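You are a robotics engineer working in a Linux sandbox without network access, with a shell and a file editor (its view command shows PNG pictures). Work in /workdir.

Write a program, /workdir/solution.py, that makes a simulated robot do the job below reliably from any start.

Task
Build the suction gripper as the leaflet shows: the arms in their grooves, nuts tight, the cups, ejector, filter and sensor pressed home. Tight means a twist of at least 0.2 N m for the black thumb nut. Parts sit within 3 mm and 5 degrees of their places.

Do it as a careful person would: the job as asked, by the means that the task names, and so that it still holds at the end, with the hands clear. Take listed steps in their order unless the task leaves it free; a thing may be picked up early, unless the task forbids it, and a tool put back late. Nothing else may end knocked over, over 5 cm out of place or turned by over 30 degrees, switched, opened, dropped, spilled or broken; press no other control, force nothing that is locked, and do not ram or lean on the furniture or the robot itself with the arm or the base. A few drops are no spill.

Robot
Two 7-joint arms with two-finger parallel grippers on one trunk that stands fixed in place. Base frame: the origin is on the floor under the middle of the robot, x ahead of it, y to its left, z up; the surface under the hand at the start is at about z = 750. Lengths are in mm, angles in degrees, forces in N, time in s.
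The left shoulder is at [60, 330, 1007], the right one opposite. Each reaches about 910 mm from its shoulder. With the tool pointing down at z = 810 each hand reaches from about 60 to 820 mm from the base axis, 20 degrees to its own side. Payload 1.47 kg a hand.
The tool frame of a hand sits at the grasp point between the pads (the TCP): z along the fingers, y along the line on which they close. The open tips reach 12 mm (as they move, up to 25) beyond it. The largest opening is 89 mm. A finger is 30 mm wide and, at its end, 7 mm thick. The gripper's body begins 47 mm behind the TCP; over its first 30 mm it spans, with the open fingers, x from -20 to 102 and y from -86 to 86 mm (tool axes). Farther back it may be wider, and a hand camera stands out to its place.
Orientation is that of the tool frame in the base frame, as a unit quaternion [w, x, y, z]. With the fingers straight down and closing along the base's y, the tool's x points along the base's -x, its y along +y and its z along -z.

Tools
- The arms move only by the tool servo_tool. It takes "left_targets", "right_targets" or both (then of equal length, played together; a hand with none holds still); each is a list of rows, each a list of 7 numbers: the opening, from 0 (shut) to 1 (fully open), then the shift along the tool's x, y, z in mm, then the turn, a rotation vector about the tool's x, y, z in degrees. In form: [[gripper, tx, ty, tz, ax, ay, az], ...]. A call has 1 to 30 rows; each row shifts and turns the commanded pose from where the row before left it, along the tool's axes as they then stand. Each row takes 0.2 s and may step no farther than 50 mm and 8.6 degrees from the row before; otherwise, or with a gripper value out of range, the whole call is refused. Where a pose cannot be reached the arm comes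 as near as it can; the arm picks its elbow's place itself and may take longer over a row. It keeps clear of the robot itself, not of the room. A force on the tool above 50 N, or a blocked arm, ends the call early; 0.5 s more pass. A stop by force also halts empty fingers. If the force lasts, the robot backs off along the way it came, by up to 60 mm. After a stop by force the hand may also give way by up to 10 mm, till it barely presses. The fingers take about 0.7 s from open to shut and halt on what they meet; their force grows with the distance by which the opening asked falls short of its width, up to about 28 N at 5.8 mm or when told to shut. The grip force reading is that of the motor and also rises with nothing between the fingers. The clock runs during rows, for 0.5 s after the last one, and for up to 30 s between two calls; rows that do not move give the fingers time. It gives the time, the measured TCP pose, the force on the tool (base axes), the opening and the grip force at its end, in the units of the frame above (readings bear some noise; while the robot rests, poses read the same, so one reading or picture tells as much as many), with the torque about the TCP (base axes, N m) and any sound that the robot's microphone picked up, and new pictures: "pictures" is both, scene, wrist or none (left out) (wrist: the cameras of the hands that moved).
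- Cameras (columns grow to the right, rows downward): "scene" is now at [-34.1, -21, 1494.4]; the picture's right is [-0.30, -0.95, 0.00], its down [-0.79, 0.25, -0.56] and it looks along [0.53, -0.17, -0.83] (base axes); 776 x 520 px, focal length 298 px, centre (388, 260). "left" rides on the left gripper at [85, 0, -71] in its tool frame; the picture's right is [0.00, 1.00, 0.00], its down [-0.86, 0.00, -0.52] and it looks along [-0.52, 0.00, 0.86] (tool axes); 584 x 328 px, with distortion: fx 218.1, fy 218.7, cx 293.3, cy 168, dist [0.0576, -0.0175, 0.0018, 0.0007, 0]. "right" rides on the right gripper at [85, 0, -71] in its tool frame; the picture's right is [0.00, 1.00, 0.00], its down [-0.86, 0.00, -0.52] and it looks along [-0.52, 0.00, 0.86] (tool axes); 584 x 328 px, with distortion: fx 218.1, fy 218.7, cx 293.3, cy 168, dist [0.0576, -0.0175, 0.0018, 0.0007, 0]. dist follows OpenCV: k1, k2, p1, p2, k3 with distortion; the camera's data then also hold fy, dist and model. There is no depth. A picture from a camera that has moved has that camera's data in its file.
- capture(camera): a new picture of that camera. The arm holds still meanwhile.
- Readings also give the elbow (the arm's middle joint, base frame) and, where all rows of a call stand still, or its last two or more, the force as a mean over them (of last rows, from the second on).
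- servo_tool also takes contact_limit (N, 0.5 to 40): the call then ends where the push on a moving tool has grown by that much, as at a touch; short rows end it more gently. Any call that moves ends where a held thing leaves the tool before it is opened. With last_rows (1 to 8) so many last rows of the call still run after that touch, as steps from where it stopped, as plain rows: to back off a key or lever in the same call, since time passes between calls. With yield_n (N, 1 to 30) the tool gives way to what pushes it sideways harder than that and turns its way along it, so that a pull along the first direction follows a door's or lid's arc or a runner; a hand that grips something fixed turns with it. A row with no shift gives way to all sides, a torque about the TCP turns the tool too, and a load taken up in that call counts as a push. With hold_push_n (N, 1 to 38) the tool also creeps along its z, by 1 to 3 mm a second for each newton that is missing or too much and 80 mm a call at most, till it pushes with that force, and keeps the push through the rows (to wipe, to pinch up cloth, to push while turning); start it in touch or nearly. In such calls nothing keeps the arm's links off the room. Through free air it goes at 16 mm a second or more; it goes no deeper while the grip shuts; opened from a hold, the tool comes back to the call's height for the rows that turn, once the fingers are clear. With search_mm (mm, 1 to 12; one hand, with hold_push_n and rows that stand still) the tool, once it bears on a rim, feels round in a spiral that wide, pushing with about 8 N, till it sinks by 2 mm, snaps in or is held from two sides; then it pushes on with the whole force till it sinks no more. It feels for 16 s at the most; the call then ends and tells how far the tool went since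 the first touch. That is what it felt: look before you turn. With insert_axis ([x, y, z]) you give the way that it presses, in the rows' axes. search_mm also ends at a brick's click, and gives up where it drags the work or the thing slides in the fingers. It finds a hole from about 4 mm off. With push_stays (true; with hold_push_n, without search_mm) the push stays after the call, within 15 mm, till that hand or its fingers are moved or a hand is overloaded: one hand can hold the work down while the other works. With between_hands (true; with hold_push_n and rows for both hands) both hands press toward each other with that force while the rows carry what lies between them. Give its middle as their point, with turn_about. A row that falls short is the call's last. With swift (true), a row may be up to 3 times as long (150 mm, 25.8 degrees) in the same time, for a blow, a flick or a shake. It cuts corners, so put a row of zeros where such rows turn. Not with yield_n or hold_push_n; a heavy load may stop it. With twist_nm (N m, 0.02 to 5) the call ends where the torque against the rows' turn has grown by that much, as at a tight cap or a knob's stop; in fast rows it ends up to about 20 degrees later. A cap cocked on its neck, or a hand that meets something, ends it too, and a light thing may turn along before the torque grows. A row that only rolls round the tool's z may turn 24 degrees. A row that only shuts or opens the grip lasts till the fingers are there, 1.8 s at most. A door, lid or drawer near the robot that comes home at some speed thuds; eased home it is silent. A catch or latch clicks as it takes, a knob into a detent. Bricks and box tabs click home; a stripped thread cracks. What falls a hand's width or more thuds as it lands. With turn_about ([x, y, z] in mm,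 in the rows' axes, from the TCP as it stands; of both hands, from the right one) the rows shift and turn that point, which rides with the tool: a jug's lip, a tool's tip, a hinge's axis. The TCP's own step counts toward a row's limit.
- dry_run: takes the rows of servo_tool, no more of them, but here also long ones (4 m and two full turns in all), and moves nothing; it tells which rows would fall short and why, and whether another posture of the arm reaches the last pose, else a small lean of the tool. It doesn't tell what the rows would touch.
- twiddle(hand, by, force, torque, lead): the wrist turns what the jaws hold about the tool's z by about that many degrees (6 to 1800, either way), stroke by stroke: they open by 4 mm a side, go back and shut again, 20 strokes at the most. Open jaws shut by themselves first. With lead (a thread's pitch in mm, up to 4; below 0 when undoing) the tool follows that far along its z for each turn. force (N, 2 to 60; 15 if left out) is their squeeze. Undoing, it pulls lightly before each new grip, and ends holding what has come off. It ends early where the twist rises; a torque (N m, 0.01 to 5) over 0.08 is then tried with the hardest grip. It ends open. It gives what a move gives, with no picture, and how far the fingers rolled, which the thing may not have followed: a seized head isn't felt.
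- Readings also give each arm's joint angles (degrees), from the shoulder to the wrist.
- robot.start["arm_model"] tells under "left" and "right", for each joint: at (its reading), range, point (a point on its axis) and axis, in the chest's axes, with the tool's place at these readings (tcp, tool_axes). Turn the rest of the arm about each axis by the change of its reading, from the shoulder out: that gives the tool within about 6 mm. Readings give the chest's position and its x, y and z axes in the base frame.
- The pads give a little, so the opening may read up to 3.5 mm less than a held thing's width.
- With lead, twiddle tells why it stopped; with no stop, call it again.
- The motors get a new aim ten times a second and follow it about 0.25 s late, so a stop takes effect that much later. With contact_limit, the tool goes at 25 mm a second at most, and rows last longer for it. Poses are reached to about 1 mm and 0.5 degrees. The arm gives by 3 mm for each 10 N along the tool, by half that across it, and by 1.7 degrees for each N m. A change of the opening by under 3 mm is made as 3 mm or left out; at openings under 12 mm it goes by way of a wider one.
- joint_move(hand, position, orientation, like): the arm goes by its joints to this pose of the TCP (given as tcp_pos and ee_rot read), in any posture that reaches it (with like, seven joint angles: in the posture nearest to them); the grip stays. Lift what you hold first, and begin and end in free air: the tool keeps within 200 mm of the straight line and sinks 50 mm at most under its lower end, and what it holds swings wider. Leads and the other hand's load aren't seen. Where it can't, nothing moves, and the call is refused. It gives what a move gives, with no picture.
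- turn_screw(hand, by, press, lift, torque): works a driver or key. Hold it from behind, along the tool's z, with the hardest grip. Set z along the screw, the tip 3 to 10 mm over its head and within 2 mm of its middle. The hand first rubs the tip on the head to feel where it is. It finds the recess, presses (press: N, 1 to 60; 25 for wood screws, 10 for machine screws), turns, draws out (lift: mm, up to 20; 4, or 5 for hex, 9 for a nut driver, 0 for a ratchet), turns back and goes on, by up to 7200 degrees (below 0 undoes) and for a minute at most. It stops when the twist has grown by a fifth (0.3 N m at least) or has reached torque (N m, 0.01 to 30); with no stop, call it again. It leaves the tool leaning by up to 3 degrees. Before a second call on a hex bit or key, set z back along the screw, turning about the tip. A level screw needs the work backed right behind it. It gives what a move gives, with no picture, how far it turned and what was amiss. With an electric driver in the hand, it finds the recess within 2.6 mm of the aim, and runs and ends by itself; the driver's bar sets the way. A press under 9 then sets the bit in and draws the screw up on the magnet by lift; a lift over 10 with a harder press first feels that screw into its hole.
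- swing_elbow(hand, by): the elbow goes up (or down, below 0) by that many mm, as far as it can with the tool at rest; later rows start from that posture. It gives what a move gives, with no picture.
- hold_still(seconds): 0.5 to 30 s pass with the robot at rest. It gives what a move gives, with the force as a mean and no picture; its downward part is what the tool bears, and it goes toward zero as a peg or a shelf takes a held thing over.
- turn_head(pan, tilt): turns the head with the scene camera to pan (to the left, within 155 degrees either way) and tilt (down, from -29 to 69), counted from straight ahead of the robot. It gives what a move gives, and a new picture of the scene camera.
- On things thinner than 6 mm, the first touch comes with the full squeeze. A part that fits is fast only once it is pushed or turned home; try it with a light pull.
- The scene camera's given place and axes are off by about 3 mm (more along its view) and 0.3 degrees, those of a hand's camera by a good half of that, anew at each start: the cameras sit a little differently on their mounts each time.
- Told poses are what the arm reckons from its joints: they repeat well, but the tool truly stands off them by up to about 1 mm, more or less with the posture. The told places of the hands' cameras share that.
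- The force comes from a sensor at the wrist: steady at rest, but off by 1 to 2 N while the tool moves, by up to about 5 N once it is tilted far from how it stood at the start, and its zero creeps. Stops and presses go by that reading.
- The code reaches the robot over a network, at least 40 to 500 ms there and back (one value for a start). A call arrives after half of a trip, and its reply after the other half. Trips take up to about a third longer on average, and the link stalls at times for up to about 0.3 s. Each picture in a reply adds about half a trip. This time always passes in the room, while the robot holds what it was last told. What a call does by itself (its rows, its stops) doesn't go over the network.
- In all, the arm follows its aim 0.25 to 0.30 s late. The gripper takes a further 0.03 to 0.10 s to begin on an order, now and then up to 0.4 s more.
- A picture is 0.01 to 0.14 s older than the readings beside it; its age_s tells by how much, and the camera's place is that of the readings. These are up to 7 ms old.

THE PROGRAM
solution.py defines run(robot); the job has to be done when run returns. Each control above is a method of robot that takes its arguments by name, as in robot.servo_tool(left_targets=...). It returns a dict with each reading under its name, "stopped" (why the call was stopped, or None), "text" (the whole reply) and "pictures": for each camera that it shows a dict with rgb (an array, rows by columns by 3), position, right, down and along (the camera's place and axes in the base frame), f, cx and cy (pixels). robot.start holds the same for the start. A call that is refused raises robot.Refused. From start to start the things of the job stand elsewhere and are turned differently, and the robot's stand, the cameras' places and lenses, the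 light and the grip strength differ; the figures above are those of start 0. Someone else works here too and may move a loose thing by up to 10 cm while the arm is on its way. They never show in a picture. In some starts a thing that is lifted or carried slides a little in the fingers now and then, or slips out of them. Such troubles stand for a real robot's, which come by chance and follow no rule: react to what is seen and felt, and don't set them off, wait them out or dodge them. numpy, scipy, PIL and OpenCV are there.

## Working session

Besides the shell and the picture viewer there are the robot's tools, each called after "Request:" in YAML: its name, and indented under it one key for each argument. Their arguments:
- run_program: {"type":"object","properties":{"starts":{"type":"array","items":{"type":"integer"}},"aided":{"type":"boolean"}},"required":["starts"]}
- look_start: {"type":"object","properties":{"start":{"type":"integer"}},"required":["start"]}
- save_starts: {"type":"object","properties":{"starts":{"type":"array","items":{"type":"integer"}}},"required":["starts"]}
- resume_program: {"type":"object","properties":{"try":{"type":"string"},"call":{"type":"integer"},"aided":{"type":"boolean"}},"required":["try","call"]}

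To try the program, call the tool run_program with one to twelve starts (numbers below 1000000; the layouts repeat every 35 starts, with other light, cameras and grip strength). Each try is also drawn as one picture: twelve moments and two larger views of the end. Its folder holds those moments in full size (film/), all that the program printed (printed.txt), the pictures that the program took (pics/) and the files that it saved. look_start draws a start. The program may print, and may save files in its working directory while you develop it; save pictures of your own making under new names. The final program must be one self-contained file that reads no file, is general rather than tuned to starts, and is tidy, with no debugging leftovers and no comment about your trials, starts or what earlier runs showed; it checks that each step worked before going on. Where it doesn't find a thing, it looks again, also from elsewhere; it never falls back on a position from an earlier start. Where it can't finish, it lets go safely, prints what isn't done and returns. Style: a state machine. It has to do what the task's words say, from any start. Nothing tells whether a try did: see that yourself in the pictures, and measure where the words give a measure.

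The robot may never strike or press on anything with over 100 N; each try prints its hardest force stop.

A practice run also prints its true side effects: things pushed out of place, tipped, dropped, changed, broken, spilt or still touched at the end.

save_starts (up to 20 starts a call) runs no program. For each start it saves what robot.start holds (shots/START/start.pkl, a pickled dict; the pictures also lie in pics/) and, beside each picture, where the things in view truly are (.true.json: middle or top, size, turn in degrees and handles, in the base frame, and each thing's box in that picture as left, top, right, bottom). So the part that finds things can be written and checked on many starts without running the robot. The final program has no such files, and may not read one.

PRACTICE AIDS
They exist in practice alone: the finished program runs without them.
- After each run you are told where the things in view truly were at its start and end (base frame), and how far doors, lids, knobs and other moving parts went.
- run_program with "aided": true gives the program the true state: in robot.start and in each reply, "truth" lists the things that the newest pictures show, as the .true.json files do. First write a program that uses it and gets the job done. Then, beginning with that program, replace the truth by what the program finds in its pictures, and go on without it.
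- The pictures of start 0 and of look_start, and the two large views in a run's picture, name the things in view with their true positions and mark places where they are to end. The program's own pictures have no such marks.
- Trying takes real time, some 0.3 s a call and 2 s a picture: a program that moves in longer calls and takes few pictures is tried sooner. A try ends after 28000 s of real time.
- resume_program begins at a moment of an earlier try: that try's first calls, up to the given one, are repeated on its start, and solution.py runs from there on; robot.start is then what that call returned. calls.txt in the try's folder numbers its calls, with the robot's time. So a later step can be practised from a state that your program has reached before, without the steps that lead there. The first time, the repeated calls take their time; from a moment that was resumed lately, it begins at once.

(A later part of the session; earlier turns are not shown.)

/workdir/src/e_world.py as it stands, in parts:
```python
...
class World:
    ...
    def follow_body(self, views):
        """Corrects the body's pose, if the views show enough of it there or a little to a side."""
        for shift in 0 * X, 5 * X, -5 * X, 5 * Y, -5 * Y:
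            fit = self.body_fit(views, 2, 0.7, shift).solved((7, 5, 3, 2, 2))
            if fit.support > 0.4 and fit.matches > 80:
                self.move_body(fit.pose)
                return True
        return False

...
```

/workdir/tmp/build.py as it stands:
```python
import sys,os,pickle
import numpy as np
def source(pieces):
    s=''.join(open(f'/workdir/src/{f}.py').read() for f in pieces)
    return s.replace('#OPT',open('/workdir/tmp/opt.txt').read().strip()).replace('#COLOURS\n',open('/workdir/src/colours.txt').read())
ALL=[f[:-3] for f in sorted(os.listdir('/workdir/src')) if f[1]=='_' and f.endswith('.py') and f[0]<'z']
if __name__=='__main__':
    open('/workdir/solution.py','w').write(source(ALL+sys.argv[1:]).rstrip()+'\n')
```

```bash
cd /workdir; sed -i 's/fit.matches > 80/fit.matches > 60/' src/e_world.py; python tmp/build.py z_debug; tail -c 1500 solution.py; cat src/z_debug.py | head -90; (time MINC=45 python tmp/plan.py '[32,1,11]' 0) 2>&1 | tail -30
```

```text
time_s'],time.time()-_t0,time.process_time(),NCALL[0]))
        if name=='choose': pickle.dump(_state(self),open('state_%d.pkl'%NCALL[0],'wb'))
        if name=='choose' and OPT.get('until') and self.world.slots[OPT['until']-1].done: return self.finish
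        r=f(self)
        if name=='verify' and OPT.get('notwiddle') and self.slot.kind is NUT and self.slot.fast: self.slot.done=True
        return r
    setattr(Job,name,g)
for _n in 'survey search choose approach grasp carry set_down lay_down let_go mount insert verify fasten inspect recover finish'.split(): _named(_n)
def _restore(j,d):
    w=j.world;sl=w.slots+w.sockets;w.board,w.body,w.leaflet=[Pose(*d[k]) for k in('board','body','leaflet')];w.lay_out()
    for k,p,s in d['parts']: w.parts.append(Part(KINDS[k],Pose(*p)));w.put(w.parts[-1],Pose(*p),None if s is None else sl[s])
    for s,f in zip(sl,d['flags']): s.fast,s.done=f;s.tried=bool(s.part)
    for s,h in j.hands.items(): h.camera,h.tint=Pose(*d['cams'][s][0]),d['cams'][s][1]
    j.hand=j.hands[d['side']];j.count['tours']=1
def run(robot):
    global JOB
    JOB=Job(robot);JOB.now='start'
    if OPT.get('resume'):
        _restore(JOB,pickle.load(open(OPT['resume'],'rb')));Job.survey=Job.choose
        for h in JOB.hands.values(): h.opening=h.width
    try: JOB.run()
    except Exception: log(traceback.format_exc());builtins.print(traceback.format_exc()[-600:])
    log('END t=%.0f real=%.0f cpu=%.0f'%(JOB.link.reply['time_s'],time.time()-_t0,time.process_time()))

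# ======== debugging wrapper (not part of the final program)
import sys,os,pickle,time,builtins,traceback
np.set_printoptions(precision=1,suppress=True,linewidth=200)
OPT=#OPT
_log=open('log.txt','w');_looks=open('looks.pkl','wb');_t0=time.time();JOB=None;NCALL=[0];NLOOK=[0];TRUTH=[None]
def log(*a): builtins.print(*a,file=_log,flush=True)
def print(*a): log('PRINT',*a,traceback.format_exc() if sys.exception() and not isinstance(sys.exception(),Mishap) else '');builtins.print(*a) if 'in place' not in a[0] else 0
KIND_OF={'long silver arm':LONG_ARM,'short black arm':SHORT_ARM,'black thumb nut':NUT,'blue bellows cup':BLUE_CUP,'orange flat cup':ORANGE_CUP,'red ejector':EJECTOR,'white filter':FILTER,'green vacuum sensor':SENSOR}
_call=Link.call
def _logged(self,name,**k):
    NCALL[0]+=1;t=self.reply['time_s']
    if t>OPT.get('sim_limit',3300) or time.time()-_t0>OPT.get('real_limit',6600): raise TimeoutError('debug limit')
    if name=='twiddle' and OPT.get('notwiddle'): NCALL[0]-=1;return dict(stopped='torque')
    r=_call(self,name,**k)
    if name=='capture': TRUTH[0]=r.get('truth');_logged.pic=r['pictures'][k['camera']];return r
    side=k.get('hand') or ('left' if 'left_targets' in k else 'right');rows=k.get(side+'_targets')
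    txt=[l for l in r['text'].split('\n') if not any(l.startswith(p) for p in('left','right','time_s','chest','head','truth','stopped:'))]
    txt=' | '.join(txt).replace('the force on the tool changed by as much as was asked; the commanded pose now lies on the row\'s line, as far along as the tool got','TOUCH').replace('; the commanded pose is now the measured one','')[:200]
    log('  #%d'%NCALL[0],name[:5],side[0],'' if rows is None else 'n%d d%s'%(len(rows),JOB.hands[side].aim.rot@np.sum(rows,0)[1:4]),'T%.1f'%(r['time_s']-t),'p',np.array(r[side+'_tcp_pos']),'F',np.array(r[side+'_force']),'w',r[side+'_grip_width'],txt)
    return r
Link.call=_logged
def _p(p): return None if p is None else (np.array(p.rot),np.array(p.pos))
def _state(j):
    w=j.world;sl=w.slots+w.sockets
    return dict(board=_p(w.board),body=_p(w.body),leaflet=_p(w.leaflet),parts=[(KINDS.index(p.kind),_p(p.pose),sl.index(p.slot) if p.slot else None) for p in w.parts],
      flags=[(s.fast,s.done) for s in sl],part=w.parts.index(j.part) if j.part in w.parts else None,held=_p(j.held),side=j.hand.side,width=j.hand.width,cams={s:(_p(h.camera),h.tint) for s,h in j.hands.items()},
      slot=sl.index(j.slot) if j.slot else None,stop=sl.index(j.stop.slot) if j.stop and j.stop.slot else None,state=j.now,call=NCALL[0],truth=TRUTH[0])
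_look=Job.look
def _look2(self):
    v=_look(self);d=_state(self);pic=dict(_logged.pic);pic['rgb']=cv2.imencode('.png',np.ascontiguousarray(pic['rgb']))[1];d['picture']=pic
    pickle.dump(d,_looks);_looks.flush();log('  #%d look %d'%(NCALL[0],NLOOK[0]));NLOOK[0]+=1;return v
Job.look=_look2
def vs_truth(part,pose=None):
    pose=pose or part.pose;m=pose(part.kind.solid.middle);T=[t for t in TRUTH[0] or [] if KIND_OF.get(t['name']) is part.kind and 'centre' in t]
    s='est %s tilt %.1f yaw %.1f'%(m,angle(pose.axis,Z),guess_of(part.kind,pose)[3])
    if T: t=min(T,key=lambda t:norm(m-t['centre']));s+=' | true err %s tilt %s yaw %s'%(m-t['centre'],t['tilt'],t['yaw'])
    return s
def _wrap(cls,name,after):
    f=getattr(cls,name)
    def g(self,*a,**k):
        t=time.process_time();r=f(self,*a,**k);s=after(self,r,*a,**k)
        if s: log('     ',name,s,'(%.1fs)'%(time.process_time()-t))
        return r
    setattr(cls,name,g)
def _hold(h): return 'none' if not h else 'DUCKS '*h.ducks+'%s c%.1f lean %.0f alpha %.0f roll %.0f open %.0f at %s'%(h.side,h.cost,angle(h.tool.axis,-Z),angle(h.grip.axis,-Z),90-angle(h.tool.rot[:,1],Z),h.opening,h.tool.pos)
_wrap(World,'trace',lambda w,r,part,*a,**k:'%s q%.1f %s'%(part.kind.name,r[1],vs_truth(part,r[0])))
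_wrap(World,'refresh',lambda w,r,part,v:'%s %s %s'%(part.kind.name,r,vs_truth(part)))
_wrap(World,'follow_body',lambda w,r,v:'%s %s yaw %.2f'%(r,w.body.pos,bearing(w.body.rot[:,0])))
_wrap(World,'follow_arm',lambda w,r,s,v:'%s %.1f'%(s.place.pos-s.seat.pos,bearing(s.place.rot[:,0])))
_wrap(World,'detect',lambda w,r,*a:'missing %s'%[(k.name,w.missing(k)) for k in KINDS if w.missing(k)])
_wrap(World,'follow_part',lambda w,r,s,v:'%s %s %.1f'%(s.name,*w.misfit(s)))
_wrap(Route,'pick',lambda s,r:'%s %s -> %s stages %d: %s'%(s.part.kind.name,s.part.middle,s.slot and s.slot.name,s.stages,_hold(r)))
_wrap(Route,'place',lambda s,r,*a:'none' if not r else '%s tilt %.0f %s'%(r[0].slot and r[0].slot.name,angle(r[0].pose.axis,Z),_hold(r[1])))
_wrap(Job,'line_up',lambda s,r,*a:'off %.2f'%r)
def _named(name):
    f=getattr(Job,name)
    def g(self):
        self.now=name;log('%s  t=%.0f real=%.0f cpu=%.0f call=%d'%(name.upper(),self.link.reply['time_s'],time.time()-_t0,time.process_time(),NCALL[0]))
        if name=='choose': pickle.dump(_state(self),open('state_%d.pkl'%NCALL[0],'wb'))
        if name=='choose' and OPT.get('until') and self.world.slots[OPT['until']-1].done: return self.finish
        r=f(self)
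        if name=='verify' and OPT.get('notwiddle') and self.slot.kind is NUT and self.slot.fast: self.slot.done=True
        return r
    setattr(Job,name,g)
for _n in 'survey search choose approach grasp carry set_down lay_down let_go mount insert verify fasten inspect recover finish'.split(): _named(_n)
def _restore(j,d):
    w=j.world;sl=w.slots+w.sockets;w.board,w.body,w.leaflet=[Pose(*d[k]) for k in('board','body','leaflet')];w.lay_out()
    for k,p,s in d['parts']: w.parts.append(Part(KINDS[k],Pose(*p)));w.put(w.parts[-1],Pose(*p),None if s is None else sl[s])
    for s,f in zip(sl,d['flags']): s.fast,s.done=f;s.tried=bool(s.part)
    for s,h in j.hands.items(): h.camera,h.tint=Pose(*d['cams'][s][0]),d['cams'][s][1]
    j.hand=j.hands[d['side']];j.count['tours']=1
def run(robot):
    global JOB
    JOB=Job(robot);JOB.now='start'
    if OPT.get('resume'):
        _restore(JOB,pickle.load(open(OPT['resume'],'rb')));Job.survey=Job.choose
        for h in JOB.hands.values(): h.opening=h.width
    try: JOB.run()
    except Exception: log(traceback.format_exc());builtins.print(traceback.format_exc()[-600:])
    log('END t=%.0f real=%.0f cpu=%.0f'%(JOB.link.reply['time_s'],time.time()-_t0,time.process_time()))
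blue cup 1394; orange cup 1135; ejector 1424; sensor 1374; long arm 1480; short arm 1071; thumb nut 1253; filter 1501; [494, 696, 20, 4] 3.677564859390259
layout 32 [ 640. -120.]
   left arm                     |RESCUE [ 726. -169.  767.] r lean 0 a 90 op68 c 2.9 | [729  48 780] t0 r lean30 a 30 op42 c20.0 -> rest0 30 | [671 238 788] t0 l lean 0 a  0 op42 c 2.8 -> slot  0 5s
layout 1 [ 640. -120.]
   left arm                     |ASIDE blue cup [ 769 -157  774] t0 r lean30 a 30 op52 c16.4 -> rest0 30 | [717 237 780] t0 l lean 0 a  0 op42 c 3.7 -> slot  0 5s
layout 11 [ 640. -120.]
   left arm                     |ASIDE ejector [ 759 -220  767] t90 r lean 0 a 90 op40 c30.2 -> rest90  6 | [635 273 773] t48 l lean18 a 30 op27 c30.9 -> rest0 30 | [320 170 772] t0 r lean 0 a  0 op42 c 2.9 -> slot  0 11s

real	1m26.626s
user	1m40.868s
sys	0m0.387s
```

```bash
cd /workdir; cat src/a_geom.py src/b_models.py
```

```text
"""Builds the suction gripper of the leaflet with two arms, from pictures and touch.

The hand cameras find the kit's board, the gripper body and the loose parts by comparing their pictures
with models of the things. A planner picks grasps, and sets a part down for a new grasp where it lies
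badly. A state machine (class Job) takes the leaflet's steps in order and checks each one.
Lengths are in mm, angles in degrees, forces in N.
"""
import collections
import contextlib
import copy
import functools
import heapq
import itertools
from dataclasses import dataclass, field

import cv2
import numpy as np
import scipy.linalg
from scipy.spatial.transform import Rotation

cv2.setNumThreads(1)

# ---------------------------------------------------------------- geometry

X, Y, Z = np.eye(3)


def vec(*values):
    return np.array(values, float)


def dot(a, b):
    return (np.asarray(a) * b).sum(-1)


def norm(v):
    return np.sqrt(dot(v, v))


def unit(v):
    return v / np.maximum(norm(v), 1e-9)[..., None]


def across(v, axis):
    """The part of v that is square to the unit vector axis."""
    return v - dot(v, axis)[..., None] * axis


def angle(a, b):
    return np.degrees(np.arccos(np.clip(dot(unit(a), unit(b)), -1, 1)))


def heading(degrees):
    a = np.radians(degrees)
    return np.stack([np.cos(a), np.sin(a), np.zeros_like(a)], -1)


def bearing(v):
    return np.degrees(np.arctan2(v[..., 1], v[..., 0]))


def transposed(matrix):
    return np.swapaxes(matrix, -1, -2)


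def turn(rotvec):
    """Rotation matrices of rotation vectors."""
    flat = Rotation.from_rotvec(np.radians(rotvec).reshape(-1, 3)).as_matrix()
    return flat.reshape(np.shape(rotvec)[:-1] + (3, 3))


def turn_of(matrix):
    return Rotation.from_matrix(matrix).as_rotvec(degrees=True)


def spin(axis, degrees):
    """Rotation matrices about the axis with this index."""
    c, s = np.cos(np.radians(degrees)), np.sin(np.radians(degrees))
    i, j = (axis + 1) % 3, (axis + 2) % 3
    matrix = np.zeros(np.shape(degrees) + (3, 3))
    matrix[..., axis, axis] = 1
    matrix[..., i, i], matrix[..., j, j], matrix[..., i, j], matrix[..., j, i] = c, c, -s, s
    return matrix


def turn_between(a, b):
    """The smallest rotation that takes direction a to direction b."""
    return turn(unit(np.cross(a, b + vec(1e-7, 2e-7, 0))) * angle(a, b)[..., None])


def grid(*lines):
    """All combinations of values from the lines, one in each row."""
    return np.stack(np.meshgrid(*lines, indexing='ij'), -1).reshape(-1, len(lines)).astype(float)


class Pose:
    """One placement or an array of them; pose @ pose chains, pose(points) carries points."""

    def __init__(self, rot=np.eye(3), pos=(0, 0, 0)):
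        rot, pos = np.asarray(rot, float), np.asarray(pos, float)
        shape = np.broadcast_shapes(rot.shape[:-2], pos.shape[:-1])
        self.rot, self.pos = np.broadcast_to(rot, shape + (3, 3)), np.broadcast_to(pos, shape + (3,))

    @staticmethod
    def stack(poses):
        return Pose(np.concatenate([p.rot.reshape(-1, 3, 3) for p in poses]),
                    np.concatenate([p.pos.reshape(-1, 3) for p in poses]))

    def __len__(self):
        return len(self.pos.reshape(-1, 3))

    def __getitem__(self, index):
        return Pose(self.rot[index], self.pos[index])

    def __matmul__(self, other):
        return Pose(self.rot @ other.rot, (self.rot @ other.pos[..., None])[..., 0] + self.pos)

    def __call__(self, points):
        points = np.asarray(points)
        return points @ transposed(self.rot) + (self.pos if points.ndim == 1 else self.pos[..., None, :])

    def inverse(self):
        back = np.linalg.inv(self.rot)
        return Pose(back, -(back @ self.pos[..., None])[..., 0])

    def shifted(self, by):
        return Pose(self.rot, self.pos + by)

    def turned(self, rot, about):
        return Pose(rot, about) @ self.shifted(-about)

    @property
    def axis(self):
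        return self.rot[..., 2]


class Solid:
    """Boxes (x0, x1, y0, y1, z0, z1, material) and upright cones (x, y, z0, z1, r0, r1, material)."""

    def __init__(self, boxes=(), cones=(), spacing=2.0):
        self.boxes = np.array(boxes, float).reshape(-1, 7)
        self.cones = np.array(cones, float).reshape(-1, 7)
        self.material = np.r_[self.boxes[:, 6], self.cones[:, 6]].astype(np.uint8)
        x, y, z0, z1, r0, r1 = self.cones[:, :6].T
        r = np.maximum(r0, r1)
        self.bounds = np.r_[self.boxes[:, :6], np.c_[x - r, x + r, y - r, y + r, z0, z1]].reshape(-1, 3, 2)
        self.corners = np.stack([self.bounds[:, (0, 1, 2), pick]
                                 for pick in itertools.product((0, 1), repeat=3)], 1)
        self.low, self.high = self.bounds[..., 0].min(0), self.bounds[..., 1].max(0)
        self.middle = (self.low + self.high) / 2
        self.spacing = spacing

    def hull(self, margin=0.0):
        """Corners of the box round the whole solid."""
        return grid(*zip(self.low - margin, self.high + margin))

    def _steps(self, length, spacing=None):
        count = max(1, int(length / (spacing or self.spacing) + 0.37))
        return (np.arange(count) + 0.5) / count

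    def _sharp_edges(self):
        points, tangents = [], []
        for bounds in self.bounds[:len(self.boxes)]:
            for a, j, k in itertools.product(range(3), (0, 1), (0, 1)):
                length = bounds[a, 1] - bounds[a, 0]
                if length >= 1:
                    line = np.tile(np.roll([0, bounds[a - 2, j], bounds[a - 1, k]], a), (len(self._steps(length)), 1))
                    line[:, a] = bounds[a, 0] + length * self._steps(length)
                    points.append(line)
                    tangents.append(np.tile(np.eye(3)[a], (len(line), 1)))
        for x, y, z0, z1, r0, r1, _ in self.cones:
            for z, r in ((z1, r1), (z0, r0))[:1 if z1 - z0 < 0.5 else 2]:
                out = heading(360 * self._steps(max(2 * np.pi * r, 12 * self.spacing)))
                points.append(vec(x, y, z) + r * out)
                tangents.append(np.cross(Z, out))
        flanks = [(*c[:6], s) for c in self.cones if c[3] - c[2] > 1 for s in self._steps(c[3] - c[2])]
        return np.vstack(points), np.vstack(tangents), np.array(flanks).reshape(-1, 7)

    def edges(self, eye):
        """Points and tangents of all edges, and of the cones' outlines as seen from eye."""
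        points, tangents, flanks = self._sharp_edges
        x, y, z0, z1, r0, r1, share = flanks.T
        slope = (r1 - r0) / (z1 - z0)
        to_eye = np.c_[eye[0] - x, eye[1] - y]
        cosine = (r0 + slope * (eye[2] - z0)) / np.maximum(norm(to_eye), 1e-6)
        half = np.degrees(np.arccos(np.clip(cosine, -1, 1)))
        points, tangents = [points], [tangents]
        for side in (-1, 1):
            out = heading(bearing(to_eye) + side * half)
            line = np.c_[x, y, z0 + share * (z1 - z0)] + out * (r0 + share * (r1 - r0))[:, None]
            points.append(line[abs(cosine) < 1])
            tangents.append(unit(Z + out * slope[:, None])[abs(cosine) < 1])
        return np.vstack(points), np.vstack(tangents)

    @functools.lru_cache(maxsize=200)
    def skin(self, spacing):
        """Points spread over all faces."""
        points = []
        for bounds in self.bounds[:len(self.boxes)]:
            lines = [np.linspace(low, high, int(np.ceil((high - low) / spacing)) + 1) for low, high in bounds]
            points += [grid(*[bounds[b] if b == a else lines[b] for b in range(3)]) for a in range(3)]
        for x, y, z0, z1, r0, r1, _ in self.cones:
            count = int(np.ceil(np.hypot(z1 - z0, r1 - r0) / spacing)) + 1
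            rings = list(zip(np.linspace(z0, z1, count), np.linspace(r0, r1, count)))
            rings += [(z, r) for z, rim in ((z0, r0), (z1, r1)) for r in np.arange(0, rim, spacing)]
            for z, r in rings:
                count = 4 * int(np.ceil(np.pi * r / 2 / spacing)) or 1
                points.append(vec(x, y, z) + r * heading(np.arange(count) * 360 / count))
        return np.vstack(points).astype(np.float32)

    def cast(self, pose, eye, rays, pieces=None):
        """How far along each ray from eye the solid at each pose is met (inf if never), and on which face.
        Each piece has three face numbers."""
        back = pose.inverse()
        start = np.moveaxis(back(eye).astype(np.float32)[..., None], -2, 0)
        step = np.moveaxis(back.rot.astype(np.float32) @ rays.T.astype(np.float32), -2, 0) + np.float32(1e-9)
        depth = np.full(step.shape[1:], np.inf, np.float32)
        faces = np.zeros(depth.shape, np.uint8)
        with np.errstate(all='ignore'):
            for i in range(len(self.material)) if pieces is None else pieces:
                if i < len(self.boxes):
                    reach, met, face = self._meet_box(self.bounds[i].tolist(), start, step)
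                else:
                    reach, met, face = self._meet_cone(self.cones[i - len(self.boxes)].tolist(), start, step)
                met &= (reach > 0) & (reach < depth)
                np.copyto(depth, reach, where=met)
                np.copyto(faces, face + np.uint8(3 * i), where=met)
        return depth, faces

    @staticmethod
    def _meet_box(bounds, start, step):
        ends = [((low - s) / d, (high - s) / d) for (low, high), s, d in zip(bounds, start, step)]
        entries = [np.minimum(*pair) for pair in ends]
        near = functools.reduce(np.maximum, entries)
        far = functools.reduce(np.minimum, [np.maximum(*pair) for pair in ends])
        return near, near <= far, (near > entries[0]) * np.uint8(1) + (near == entries[2])

    @staticmethod
    def _meet_cone(cone, start, step):
        x, y, z0, z1, r0, r1, _ = cone
        (ox, oy, oz), (dx, dy, dz) = (start[0] - x, start[1] - y, start[2]), step
        slope = (r1 - r0) / (z1 - z0)
        radius = r0 + slope * (oz - z0)
        flat, toward, off = dx * dx + dy * dy, ox * dx + oy * dy, ox * ox + oy * oy
        a, b = flat - slope * slope * dz * dz, toward - slope * radius * dz
        flank = (-b - np.sqrt(b * b - a * (off - radius * radius))) / a
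        on_flank = abs(oz - (z0 + z1) / 2 + flank * dz) <= (z1 - z0) / 2
        above = (oz > (z0 + z1) / 2).astype(np.float32)
        cap = (z0 + above * (z1 - z0) - oz) / dz
        on_cap = (cap * (cap * flat + 2 * toward) <= (r0 + above * (r1 - r0)) ** 2 - off) & ((oz > z1) | (oz < z0))
        return np.where(on_cap, cap, flank), on_cap | on_flank, on_cap


def lathe(profile, x=0.0, y=0.0):
    """Cones of a turned shape from rows (z0, z1, r0, r1, material)."""
    return [(x, y, *row) for row in profile]


def mirrored(boxes):
    """The boxes together with their mirror images across y = 0."""
    return list(boxes) + [(x0, x1, -y1, -y0, *rest) for x0, x1, y0, y1, *rest in boxes]


# ---------------------------------------------------------------- the things

(OTHER, TABLE, BOARD, SILVER, STEEL, BRASS, BLACK, PLATE, BLOCK, BLUE, ORANGE, RED, GREEN, WHITE, YELLOW,
 FINGER, PAPER, CLOTH, HOLE, GREY) = range(20)

# The board and the body have their origins under the body's middle, on the board's top.
TABLE_TOP, BOARD_THICKNESS = 750.0, 8.0
STUDS = (112.0, -112.0, 0.0)
PORTS = ((26.0, 56.0), (-26.0, 56.0), (0.0, -56.0))
SOCKETS = (-200.0, -262.0, -324.0)
PANEL = (-188.8, 129.0, -370.0, 370.0, -BOARD_THICKNESS, 0.0, BOARD)
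RESTS = [(15 + side * half - 4, 15 + side * half + 4, y - 15, y + 15, 0, 8, GREY)
         for y, half in ((196, 54), (258, 35), (320, 54)) for side in (-1, 1)]
BLOCKS = [(-100, -80, y - 10, y + 10, 0, 12, GREY) for y in SOCKETS]
KIT_BOARD = Solid(
    [PANEL, (-183, -164.7, -75, 75, 0, 0.2, YELLOW), *RESTS, *BLOCKS,
     *[(-94.6, -85.4, y - 4.6, y + 4.6, 12, 12.1, HOLE) for y in SOCKETS]],
    [(x, y, 0, 8, 2.9, 2.9, GREY) for x in (15, 80) for y in SOCKETS], spacing=4)
BODY = Solid(
    [(-65, 65, -90, 90, 0, 12, PLATE), (-60, -52, -40, 40, 12, 12.2, YELLOW),
     (-19.2, 19.2, -135, 135, 41, 67, SILVER),
     (19.2, 41.7, 41.3, 70.6, 43.5, 66.8, BLOCK), (-41.7, -19.2, 41.3, 70.6, 43.5, 66.8, BLOCK),
     *[(-19.2, 19.2, y + side - 2, y + side + 2, 67, 72, SILVER) for y in STUDS for side in (-14, 14)]],
    [(0, 0, 12, 32, 28, 28, SILVER), (0, 0, 32, 41, 38, 38, SILVER),
     *[(0, y, 67, 94, 2.8, 2.8, STEEL) for y in STUDS],
     *[(x, y, 66.8, 77.4, 7.9, 7.9, BRASS) for x, y in PORTS],
     *[(x, y, 77.4, 77.5, 4.2, 4.2, HOLE) for x, y in PORTS]], spacing=3)
FOOT, BEAM = Solid(BODY.boxes[:2], BODY.cones[:1]), Solid(BODY.boxes[2:], BODY.cones[1:])

# What stands round the board: the leaflet behind it, stacked cloth at its left, and at its right a heap
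# of cloth with a fold that overhangs.
LEAFLET = Solid([(0, 6, -210, 210, 0, 308, PAPER)], spacing=6)
LEAFLET_LEAN = Pose(spin(1, 30.8))
SURROUNDINGS = Solid(
    [(-470, 420, -800, 800, -9, -8, TABLE), (-199, 173, 403, 700, -8, 34, CLOTH),
     (-158, -80, -620, -428, -8, 30, CLOTH)],
    [cone for x, y, r in ((-58, -474, 77), (-8, -540, 85), (-80, -565, 70))
     for cone in lathe([(-8, 75, r, r, CLOTH), (75, 122, r, r - 30, CLOTH)], x, y)])
FOLD = Solid(cones=[(15, -455, 30, 44, 16, 34, CLOTH), (15, -455, 44, 74, 34, 34, CLOTH),
                    (42, -490, 10, 28, 22, 38, CLOTH), (42, -490, 28, 58, 38, 38, CLOTH)])


@dataclass(eq=False)
class Kind:
    """A kind of part. Its origin is the middle of its lower end, and z points up once it is mounted."""
    name: str
    count: int
    solid: Solid
    colour: int
    rests: tuple            # the tilts at which it can lie on a level surface
    tips: float             # how far above its lower end the fingertips should be to mount it
    lean: float             # a lean of the tool that starts to hinder mounting it
    reach: float = 0.0      # from an arm's middle to its nipples
    squashed: float = 0.0   # a cup's width in the grip

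    @property
    def width(self):
        return 2 * self.solid.high[1]

    @property
    def is_arm(self):
        return self.reach > 0

    @property
    def is_cup(self):
        return self.squashed > 0


def arm_kind(name, count, half, reach, colour):
    nipple = [(14, 18, 7.4, 7.4, BRASS), (18, 36, 6.1, 6.1, STEEL), (36, 45, 3.4, 3.4, STEEL)]
    cones = lathe(nipple, reach) + lathe(nipple, -reach) + lathe([(14, 14.1, 3.5, 3.5, HOLE)])
    return Kind(name, count, Solid([(-half, half, -10, 10, 0, 14, colour)], cones), colour, (0, 90), 6.5, 15, reach)


def turned(*profile):
    return Solid(cones=lathe(profile), spacing=1.5)


STEM = (0, 10, 4, 4, STEEL)
LONG_ARM = arm_kind('long arm', 2, 90, 78, SILVER)
SHORT_ARM = arm_kind('short arm', 1, 62, 50, BLACK)
NUT = Kind('thumb nut', 3, turned((0, 8, 6.5, 6.5, BLACK), (8, 19, 13.3, 13.3, BLACK), (19, 19.1, 3, 3, HOLE)),
           BLACK, (0, 50, 90, 180), 7, 17)
BLUE_CUP = Kind('blue cup', 4, turned((0, 12, 7.6, 7.6, BLUE), (12, 16, 7.6, 13, BLUE), (16, 19.3, 13, 8, BLUE),
                                      (19.3, 23, 8, 13, BLUE), (23, 27, 13, 8, BLUE), (27, 32, 8, 15, BLUE)),
                BLUE, (0, 71, 83, 180), 13, 11, squashed=20)
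ORANGE_CUP = Kind('orange cup', 2, turned((0, 12, 8, 8, ORANGE), (12, 18, 8, 9.2, ORANGE), (18, 25, 9.2, 18, ORANGE)),
                  ORANGE, (0, 68, 180), 12, 11, squashed=24)
EJECTOR = Kind('ejector', 1, turned(STEM, (10, 30, 9, 9, RED), (30, 46, 7.5, 7.5, RED), (46, 46.1, 5.2, 5.2, BLACK)),
               RED, (0, 90, 180), 14, 20)
FILTER = Kind('filter', 1, turned(STEM, (10, 15, 10.6, 10.6, BLACK), (15, 39, 10.2, 10.2, WHITE),
                                  (39, 43, 11, 11, WHITE)),
              WHITE, (0, 89, 180), 14, 20)
SENSOR = Kind('sensor', 1, turned(STEM, (10, 15.5, 7, 7, STEEL), (15.5, 34, 12, 12, GREEN), (34, 34.1, 4, 4, WHITE)),
              GREEN, (0, 90, 180), 15, 20)
FITTINGS = (EJECTOR, FILTER, SENSOR)
KINDS = (BLUE_CUP, ORANGE_CUP, EJECTOR, SENSOR, LONG_ARM, SHORT_ARM, NUT, FILTER)

# The gripper, in the tool's frame.
FULL_OPENING = 88.8
CAMERA_MOUNT = Pose(np.array([Y, (-0.8554, 0, -0.5180), (-0.5180, 0, 0.8554)]).T, (85, 0, -70.8))
PALM = Solid([(-28, 28, -53, 53, -75, -47, FINGER), (-38, 38, -53, 53, -150, -75, FINGER),
              (-60, -33, -16, 16, -121, -82, FINGER), (38, 110, -15, 15, -100, -67, FINGER),
              (-38, 38, -38, 38, -195, -150, FINGER)])


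def fingertip(width):
    """How far the fingers reach beyond the TCP at this opening."""
    return np.sqrt(55 ** 2 - (width / 2 - 9) ** 2) - 29.8


def fingers(width):
    """The fingers as the hand's camera sees them."""
    y, tip = width / 2, fingertip(width) - 2.45
    return Solid(mirrored([(-14.4, 13.2, y, y + 1.05, tip - 38, tip + 0.7, FINGER),
                           (-16.7, 15.5, y + 1.05, y + 7.2, tip - 39, tip, FINGER),
                           (-8.9, 7.7, y + 7.2, y + 14, tip - 50, tip - 9.3, FINGER)]), spacing=1.5)


@functools.lru_cache(maxsize=None)
def jaws(width):
    """The room that the fingers and their links take up."""
    y, tip = width / 2, fingertip(width)
    knuckle = vec(*[np.interp(width, (0, 22, 45, 89), line) for line in ((52, 62.5, 72.5, 87), (-38, -42, -50, -70))])
    corners = np.linspace(vec(y + 19, tip - 38), knuckle, 5)
    links = [(-9, 9, y, out, -75, z, FINGER) for out, z in zip(corners[1:, 0], corners[:-1, 1])]
    return Solid(mirrored([(-16, 16, y, y + 7.2, tip - 39, tip, FINGER),
                           (-9, 9, y + 7.2, y + 14, tip - 50, tip - 11, FINGER), *links]))
```

```bash
cd /workdir; cat src/c_hands.py; cat src/colours.txt; sed -n 310,342p src/e_world.py
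```

```text
# ---------------------------------------------------------------- the robot

SHOULDER = {'left': vec(60, 330, 1007), 'right': vec(60, -330, 1007)}
JOINT_SIGNS = {'left': vec(-1, 1, -1, 1, -1, 1, -1), 'right': np.ones(7)}
JOINT_LOW, JOINT_HIGH = vec(-175, -116, -175, -3, -175, -95, -175), vec(175, 118, 175, 181, 175, 178, 175)
UPPER_ARM, FOREARM, WRIST = vec(52.5, 0, 293), vec(-77.5, 0, 342.5), vec(-76, 0, 246.8)
FLANGE = spin(2, 180)
DOWN = spin(1, 180)
ARM_STYLES = ((0, 1), (25, 1), (-25, 1), (50, 1), (-50, 1), (0, -1), (30, -1), (-30, -1))


def forward(side, joints):
    """The tool's pose, the elbow and the wrist at these joint angles."""
    q = np.moveaxis(joints * JOINT_SIGNS[side], -1, 0)
    upper = spin(2, q[0]) @ spin(1, q[1]) @ spin(2, q[2])
    fore = upper @ spin(1, q[3])
    hand = fore @ spin(2, q[4]) @ spin(1, q[5])
    elbow = SHOULDER[side] + upper @ UPPER_ARM
    wrist = elbow + fore @ FOREARM
    return Pose(hand @ spin(2, q[6]) @ FLANGE, wrist + hand @ WRIST), elbow, wrist


def posture(side, tool, style):
    """Joint angles for the tool's poses with the elbow's swing and the wrist's side of style, and how
    awkward they are: inf where the arm can't take them with room to spare."""
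    swing, flip = np.radians(style[0]), style[1]
    upper_length, fore_length = norm(UPPER_ARM), norm(FOREARM)
    offset = np.degrees(np.arctan2(UPPER_ARM[0], UPPER_ARM[2]) - np.arctan2(FOREARM[0], FOREARM[2]))
    z = tool.axis
    centre = tool.pos - WRIST[2] * z - SHOULDER[side]
    along = unit(centre) - 0.3 * Z
    for _ in range(12):
        y = flip * unit(np.cross(along, z))
        wrist = centre - WRIST[0] * np.cross(y, z)
        span, out = norm(wrist), unit(wrist)
        cosine = (span ** 2 - upper_length ** 2 - fore_length ** 2) / (2 * upper_length * fore_length)
        bend = np.degrees(np.arccos(np.clip(cosine, -1, 1))) + offset
        chord = UPPER_ARM + spin(1, bend) @ FOREARM
        level = unit(np.cross(Z, out))
        hinge = np.cos(swing) * level + np.sin(swing) * np.cross(out, level)
        upper = np.stack([np.cross(hinge, out), hinge, out], -1) @ spin(1, -bearing(chord[..., (2, 0)]))
        fore = upper @ spin(1, bend)
        along = fore[..., 2]
    hand = np.stack([np.cross(y, z), y, z], -1)
    m, n = transposed(fore) @ hand, transposed(hand) @ tool.rot @ FLANGE
    sign = np.where(dot(upper[..., :2, 2], out[..., :2]) >= 0, 1.0, -1.0)
    joints = JOINT_SIGNS[side] * np.degrees(np.stack([
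        np.arctan2(sign * upper[..., 1, 2], sign * upper[..., 0, 2]),
        sign * np.arccos(np.clip(upper[..., 2, 2], -1, 1)),
        np.arctan2(sign * upper[..., 2, 1], -sign * upper[..., 2, 0]), np.radians(bend),
        np.arctan2(-m[..., 0, 1], m[..., 1, 1]), np.arctan2(-m[..., 2, 0], m[..., 2, 2]),
        np.arctan2(n[..., 1, 0], n[..., 0, 0])], -1))
    slack = upper_length + fore_length - span
    room = np.minimum(joints - JOINT_LOW, JOINT_HIGH - joints).min(-1)
    cost = (abs(style[0]) / 12 + 4 * (flip < 0) + np.maximum(25 - slack, 0) ** 2 / 60
            + np.maximum(35 - room, 0) / 5 + np.maximum(15 - abs(joints[..., 5]), 0) / 5 + abs(joints[..., 6]) / 120)
    ahead, aside, _ = np.moveaxis((wrist + SHOULDER[side]) * np.sign(SHOULDER[side]), -1, 0)
    off_trunk = ahead > 150 + 0.3 * np.maximum(130 - aside, 0)
    reached = (slack > 3) & (room > 10) & off_trunk & (norm(forward(side, joints)[0].pos - tool.pos) < 1)
    return joints, np.where(reached, cost, np.inf)


def best_posture(side, tools, rise=0.0):
    """For an array of poses: the least awkward joint angles from which the tool can also rise, and their cost."""
    joints, costs = np.zeros((len(tools), 7)), np.full(len(tools), np.inf)
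    near = norm(tools.pos - WRIST[2] * tools.axis - SHOULDER[side]) < norm(UPPER_ARM) + norm(FOREARM) - WRIST[0]
    for style in ARM_STYLES:
        todo = np.flatnonzero(near & (costs > 2 + abs(style[0]) / 12 + 4 * (style[1] < 0)))
        if len(todo):
            found, cost = posture(side, tools[todo], style)
            if rise:
                raised, cost_raised = posture(side, tools[todo].shifted(rise * Z), style)
                cost = np.where(abs(raised - found).max(-1) < 40, np.maximum(cost, cost_raised), np.inf)
            better = cost < costs[todo]
            joints[todo[better]], costs[todo[better]] = found[better], cost[better]
    return joints, costs


def postures_near(side, tools, like):
    """For each of the poses that the arm can reach, the joint angles nearest to like."""
    found, costs = map(np.array, zip(*[posture(side, tools, style) for style in ARM_STYLES]))
    changes = abs(found - like).max(-1) + costs
    return found[changes.argmin(0), np.arange(len(tools))][np.isfinite(changes.min(0))]


class Mishap(Exception):
    """A step went otherwise than planned."""


class NoWay(Mishap):
    """A move could not be made, and nothing has moved."""


class Link:
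    """The connection to the robot, with its newest readings and the number of snaps that have been heard."""

    def __init__(self, robot):
        self.robot, self.reply, self.snaps = robot, robot.start, 0

    def call(self, name, **arguments):
        try:
            reply = getattr(self.robot, name)(**arguments)
        except self.robot.Refused as refusal:
            raise NoWay(f'{name} was refused: {refusal}') from refusal
        if 'left_tcp_pos' in reply:
            self.reply = reply
        self.snaps += 'snap' in reply['text']
        return reply


class Hand:
    """One arm with its gripper. Rows go from the commanded pose, which is tracked in aim."""

    def __init__(self, link, side):
        self.link, self.side = link, side
        self.aim, self.opening = self.pose, FULL_OPENING
        self.camera, self.tint = CAMERA_MOUNT, np.zeros(3)

    def _read(self, name):
        return np.array(self.link.reply[f'{self.side}_{name}'], float)

    @property
    def pose(self):
        return Pose(Rotation.from_quat(np.roll(self._read('ee_rot'), -1)).as_matrix(), self._read('tcp_pos'))

    @property
    def joints(self):
        return self._read('joint angles')

    @property
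    def width(self):
        return float(self._read('grip_width'))

    @property
    def force(self):
        return self._read('force')

    @property
    def compliance(self):
        """How far the tool gives way to a force, in mm for each N."""
        joints, axis = self.joints, self.pose.axis
        here, nudged = (forward(self.side, angles)[0].pos for angles in (joints, joints + 0.1 * np.eye(7)))
        lever = (nudged - here) / np.radians(0.1)
        return 0.85e-6 * lever.T @ lever + 0.15 * (np.eye(3) + np.outer(axis, axis))

    def rows_to(self, goal, stride):
        shift, twist = goal.pos - self.aim.pos, turn_of(self.aim.rot.T @ goal.rot)
        count = int(max(1, np.ceil(norm(shift) / stride), np.ceil(norm(twist) / 6)))
        frames = self.aim.rot @ turn(np.arange(count)[:, None] * twist / count)
        return [[self.opening / FULL_OPENING, *(shift @ frame / count).tolist(), *(twist / count).tolist()]
                for frame in frames]

    def servo(self, rows, **options):
        return self.link.call('servo_tool', **{f'{self.side}_targets': rows}, **options)

    def move(self, goal, opening=None, stride=30.0, **options):
        """Goes straight toward goal and gives the reply of the last call, which may tell of a stop."""
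        if opening is not None:
            self.opening = float(np.clip(opening, 0, FULL_OPENING))
        start, rows = self.aim, self.rows_to(goal, stride)
        for first in range(0, len(rows), 30):
            reply = self.servo(rows[first:first + 30], **options)
            if reply['stopped'] and "on the row's line" in reply['text']:
                way = unit(goal.pos - start.pos)
                self.aim = Pose(goal.rot, start.pos + way * dot(self.pose.pos - start.pos, way))
                return reply
            if reply['stopped'] or 'out of reach' in reply['text']:
                self.aim = self.pose
                return reply
        self.aim = goal
        return reply

    def go(self, goal, opening=None, stride=30.0, **options):
        """Goes straight to goal through free air."""
        for _ in range(2):
            reply = self.move(goal, opening, stride, **options)
            if reply['stopped']:
                raise Mishap(f'the {self.side} hand was stopped: {reply["stopped"]}')
            if norm(self.pose.pos - goal.pos) < 2.2 and norm(turn_of(self.pose.rot.T @ goal.rot)) < 1.5:
                return
            self.aim = self.pose
        raise Mishap(f'the {self.side} hand fell short of its aim')

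    def set_opening(self, opening):
        if opening != self.opening:
            self.move(self.aim, opening)

    def swing(self, joints, halvings=2):
        """Goes straight to these joint angles, in shorter moves if a long one is refused."""
        goal = forward(self.side, joints)[0]
        quaternion = np.roll(Rotation.from_matrix(np.array(goal.rot)).as_quat(), 1)
        try:
            reply = self.link.call('joint_move', hand=self.side, position=goal.pos.tolist(),
                                   orientation=quaternion.tolist(), like=joints.tolist())
        except NoWay:
            if not halvings:
                raise
            self.swing((self.joints + joints) / 2, halvings - 1)
            return self.swing(joints, halvings - 1)
        if reply['stopped'] or norm(self.pose.pos - goal.pos) > 8:
            self.aim = self.pose
            raise Mishap(f'the {self.side} arm was stopped on its way: {reply["stopped"]}')
        self.aim = goal

    50, 490, 0, 0, 80, 15, 15, 0, 0, 50, 490, 0, 0, 80, 15, 15, 0, 0,  # other
    88, 501, -24, 18, 13, 4, 2, 16, -11, 12, 458, -23, 19, 33, 4, 3, -1, 2,  # table
    88, 525, 4, -11, 12, 1, 1, 0, 0, 12, 477, 4, -11, 33, 2, 2, 1, -1,  # board
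    81, 531, 0, -1, 29, 2, 2, 6, -2, 17, 498, 1, -8, 15, 2, 2, 0, 4,  # silver
    72, 498, -1, -1, 32, 2, 2, 5, -2, 25, 480, 2, -10, 22, 3, 5, 0, 5,  # steel
    70, 470, 15, -53, 35, 3, 10, -5, 18, 30, 405, 10, -36, 50, 5, 11, -2, 0,  # brass
    67, 439, -3, 3, 33, 2, 3, 5, -6, 31, 378, 0, -4, 24, 3, 4, 3, -4,  # black
    63, 462, -6, 7, 19, 2, 2, 6, -6, 36, 407, -6, 4, 26, 3, 4, 7, -9,  # plate
    33, 490, -26, 23, 26, 6, 4, 4, -4, 66, 467, -39, 30, 26, 4, 2, -5, 0,  # block
    64, 480, -47, 54, 14, 4, 2, 33, -26, 34, 436, -39, 53, 28, 6, 4, 13, -8,  # blue
    81, 494, 55, -76, 12, 4, 6, -43, 96, 17, 431, 62, -74, 23, 4, 11, -2, -7,  # orange
    76, 480, 86, -6, 17, 6, 2, -57, 5, 21, 439, 84, -9, 20, 16, 4, 23, 4,  # red
    71, 474, -69, -43, 19, 7, 4, 43, 18, 28, 432, -62, -36, 30, 16, 9, 43, 14,  # green
    70, 541, 2, -4, 16, 2, 2, -2, 5, 30, 498, -1, -2, 24, 3, 4, 8, -8,  # white
    54, 520, 10, -77, 12, 3, 13, -18, 146, 46, 490, 10, -72, 21, 2, 12, -4, 23,  # yellow
    68, 402, -1, 0, 17, 2, 3, 2, -3, 31, 358, -5, 4, 38, 4, 4, -7, 7,  # finger
    81, 543, 2, -5, 13, 2, 1, 4, 0, 15, 458, -2, 0, 30, 4, 5, 7, -9,  # paper
    80, 538, 0, 0, 25, 2, 2, 4, -2, 20, 445, -1, 0, 40, 3, 4, 0, 0,  # cloth
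    70, 350, 0, 0, 30, 4, 5, 0, 0, 30, 380, 10, -30, 40, 10, 25, 0, 0,  # hole
    51, 474, -3, 2, 12, 2, 2, 1, -1, 48, 422, -1, -2, 27, 2, 3, 1, 0,  # grey

    def vault(self, without, firm):
        ground = self.ground([*without, BODY, *(slot.part for slot in self.mounted())], firm)
        return Vault.over(ground.plus([(FOOT, self.body)]), self.overhangs() + ([] if firm else self.folds))

    @staticmethod
    def bareness(patch):
        """1 where the table's blue shows, -1 elsewhere."""
        return np.clip((patch.features[2] - patch.features[1] - 0.2) * 10, -1, 1)

    def find_board(self, views):
        """Looks for the board as a rectangle with bare table round it."""
        chart = Chart([Patch(view, [], step=2) for view in views], Pose(pos=(0, 0, TABLE_TOP + BOARD_THICKNESS)),
                      (200, 1000), (-750, 750))
        x0, x1, y0, y1 = PANEL[:4]
        rims = [(x0, x0 + 20, y0, y1, -1), (x0 - 20, x0, y0, y1, 1),
                (x1 - 20, x1, y0, y1, -1), (x1, x1 + 20, y0, y1, 1),
                (x0, x1, y0, y0 + 20, -1), (x0, x1, y0 - 20, y0, 1),
                (x0, x1, y1 - 20, y1, -1), (x0, x1, y1, y1 + 20, 1)]
        score, pose = next(chart.places([(chart.layer(0, self.bareness), rims)], np.arange(-20, 21, 2)))
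        if score > 1.3:
            self.board = self.body = pose
        return score > 1.3

    def find_leaflet(self, views):
        """Looks behind the board for the leaflet's foot."""
        patches = [Patch(view, self.things([LEAFLET]), step=2) for view in views]
        chart = Chart(patches, self.board, (130, 330), (-400, 400))
        foot = [(0, 16, -205, 205, -3), (-16, 0, -205, 205, 3), (0, 16, 215, 240, 1), (0, 16, -240, -215, 1),
                (0, 16, 180, 205, -1), (0, 16, -205, -180, -1)]
        _, pose = next(chart.places([(chart.layer(-BOARD_THICKNESS, self.bareness), foot)], np.arange(-10, 11)))
        fit = Fit([(LEAFLET, LEAFLET_LEAN)], pose.shifted(-BOARD_THICKNESS * Z), (4, 4, 0.01, 0.01, 0.01, 1), patches)
        self.leaflet = fit.solved().pose @ LEAFLET_LEAN
```

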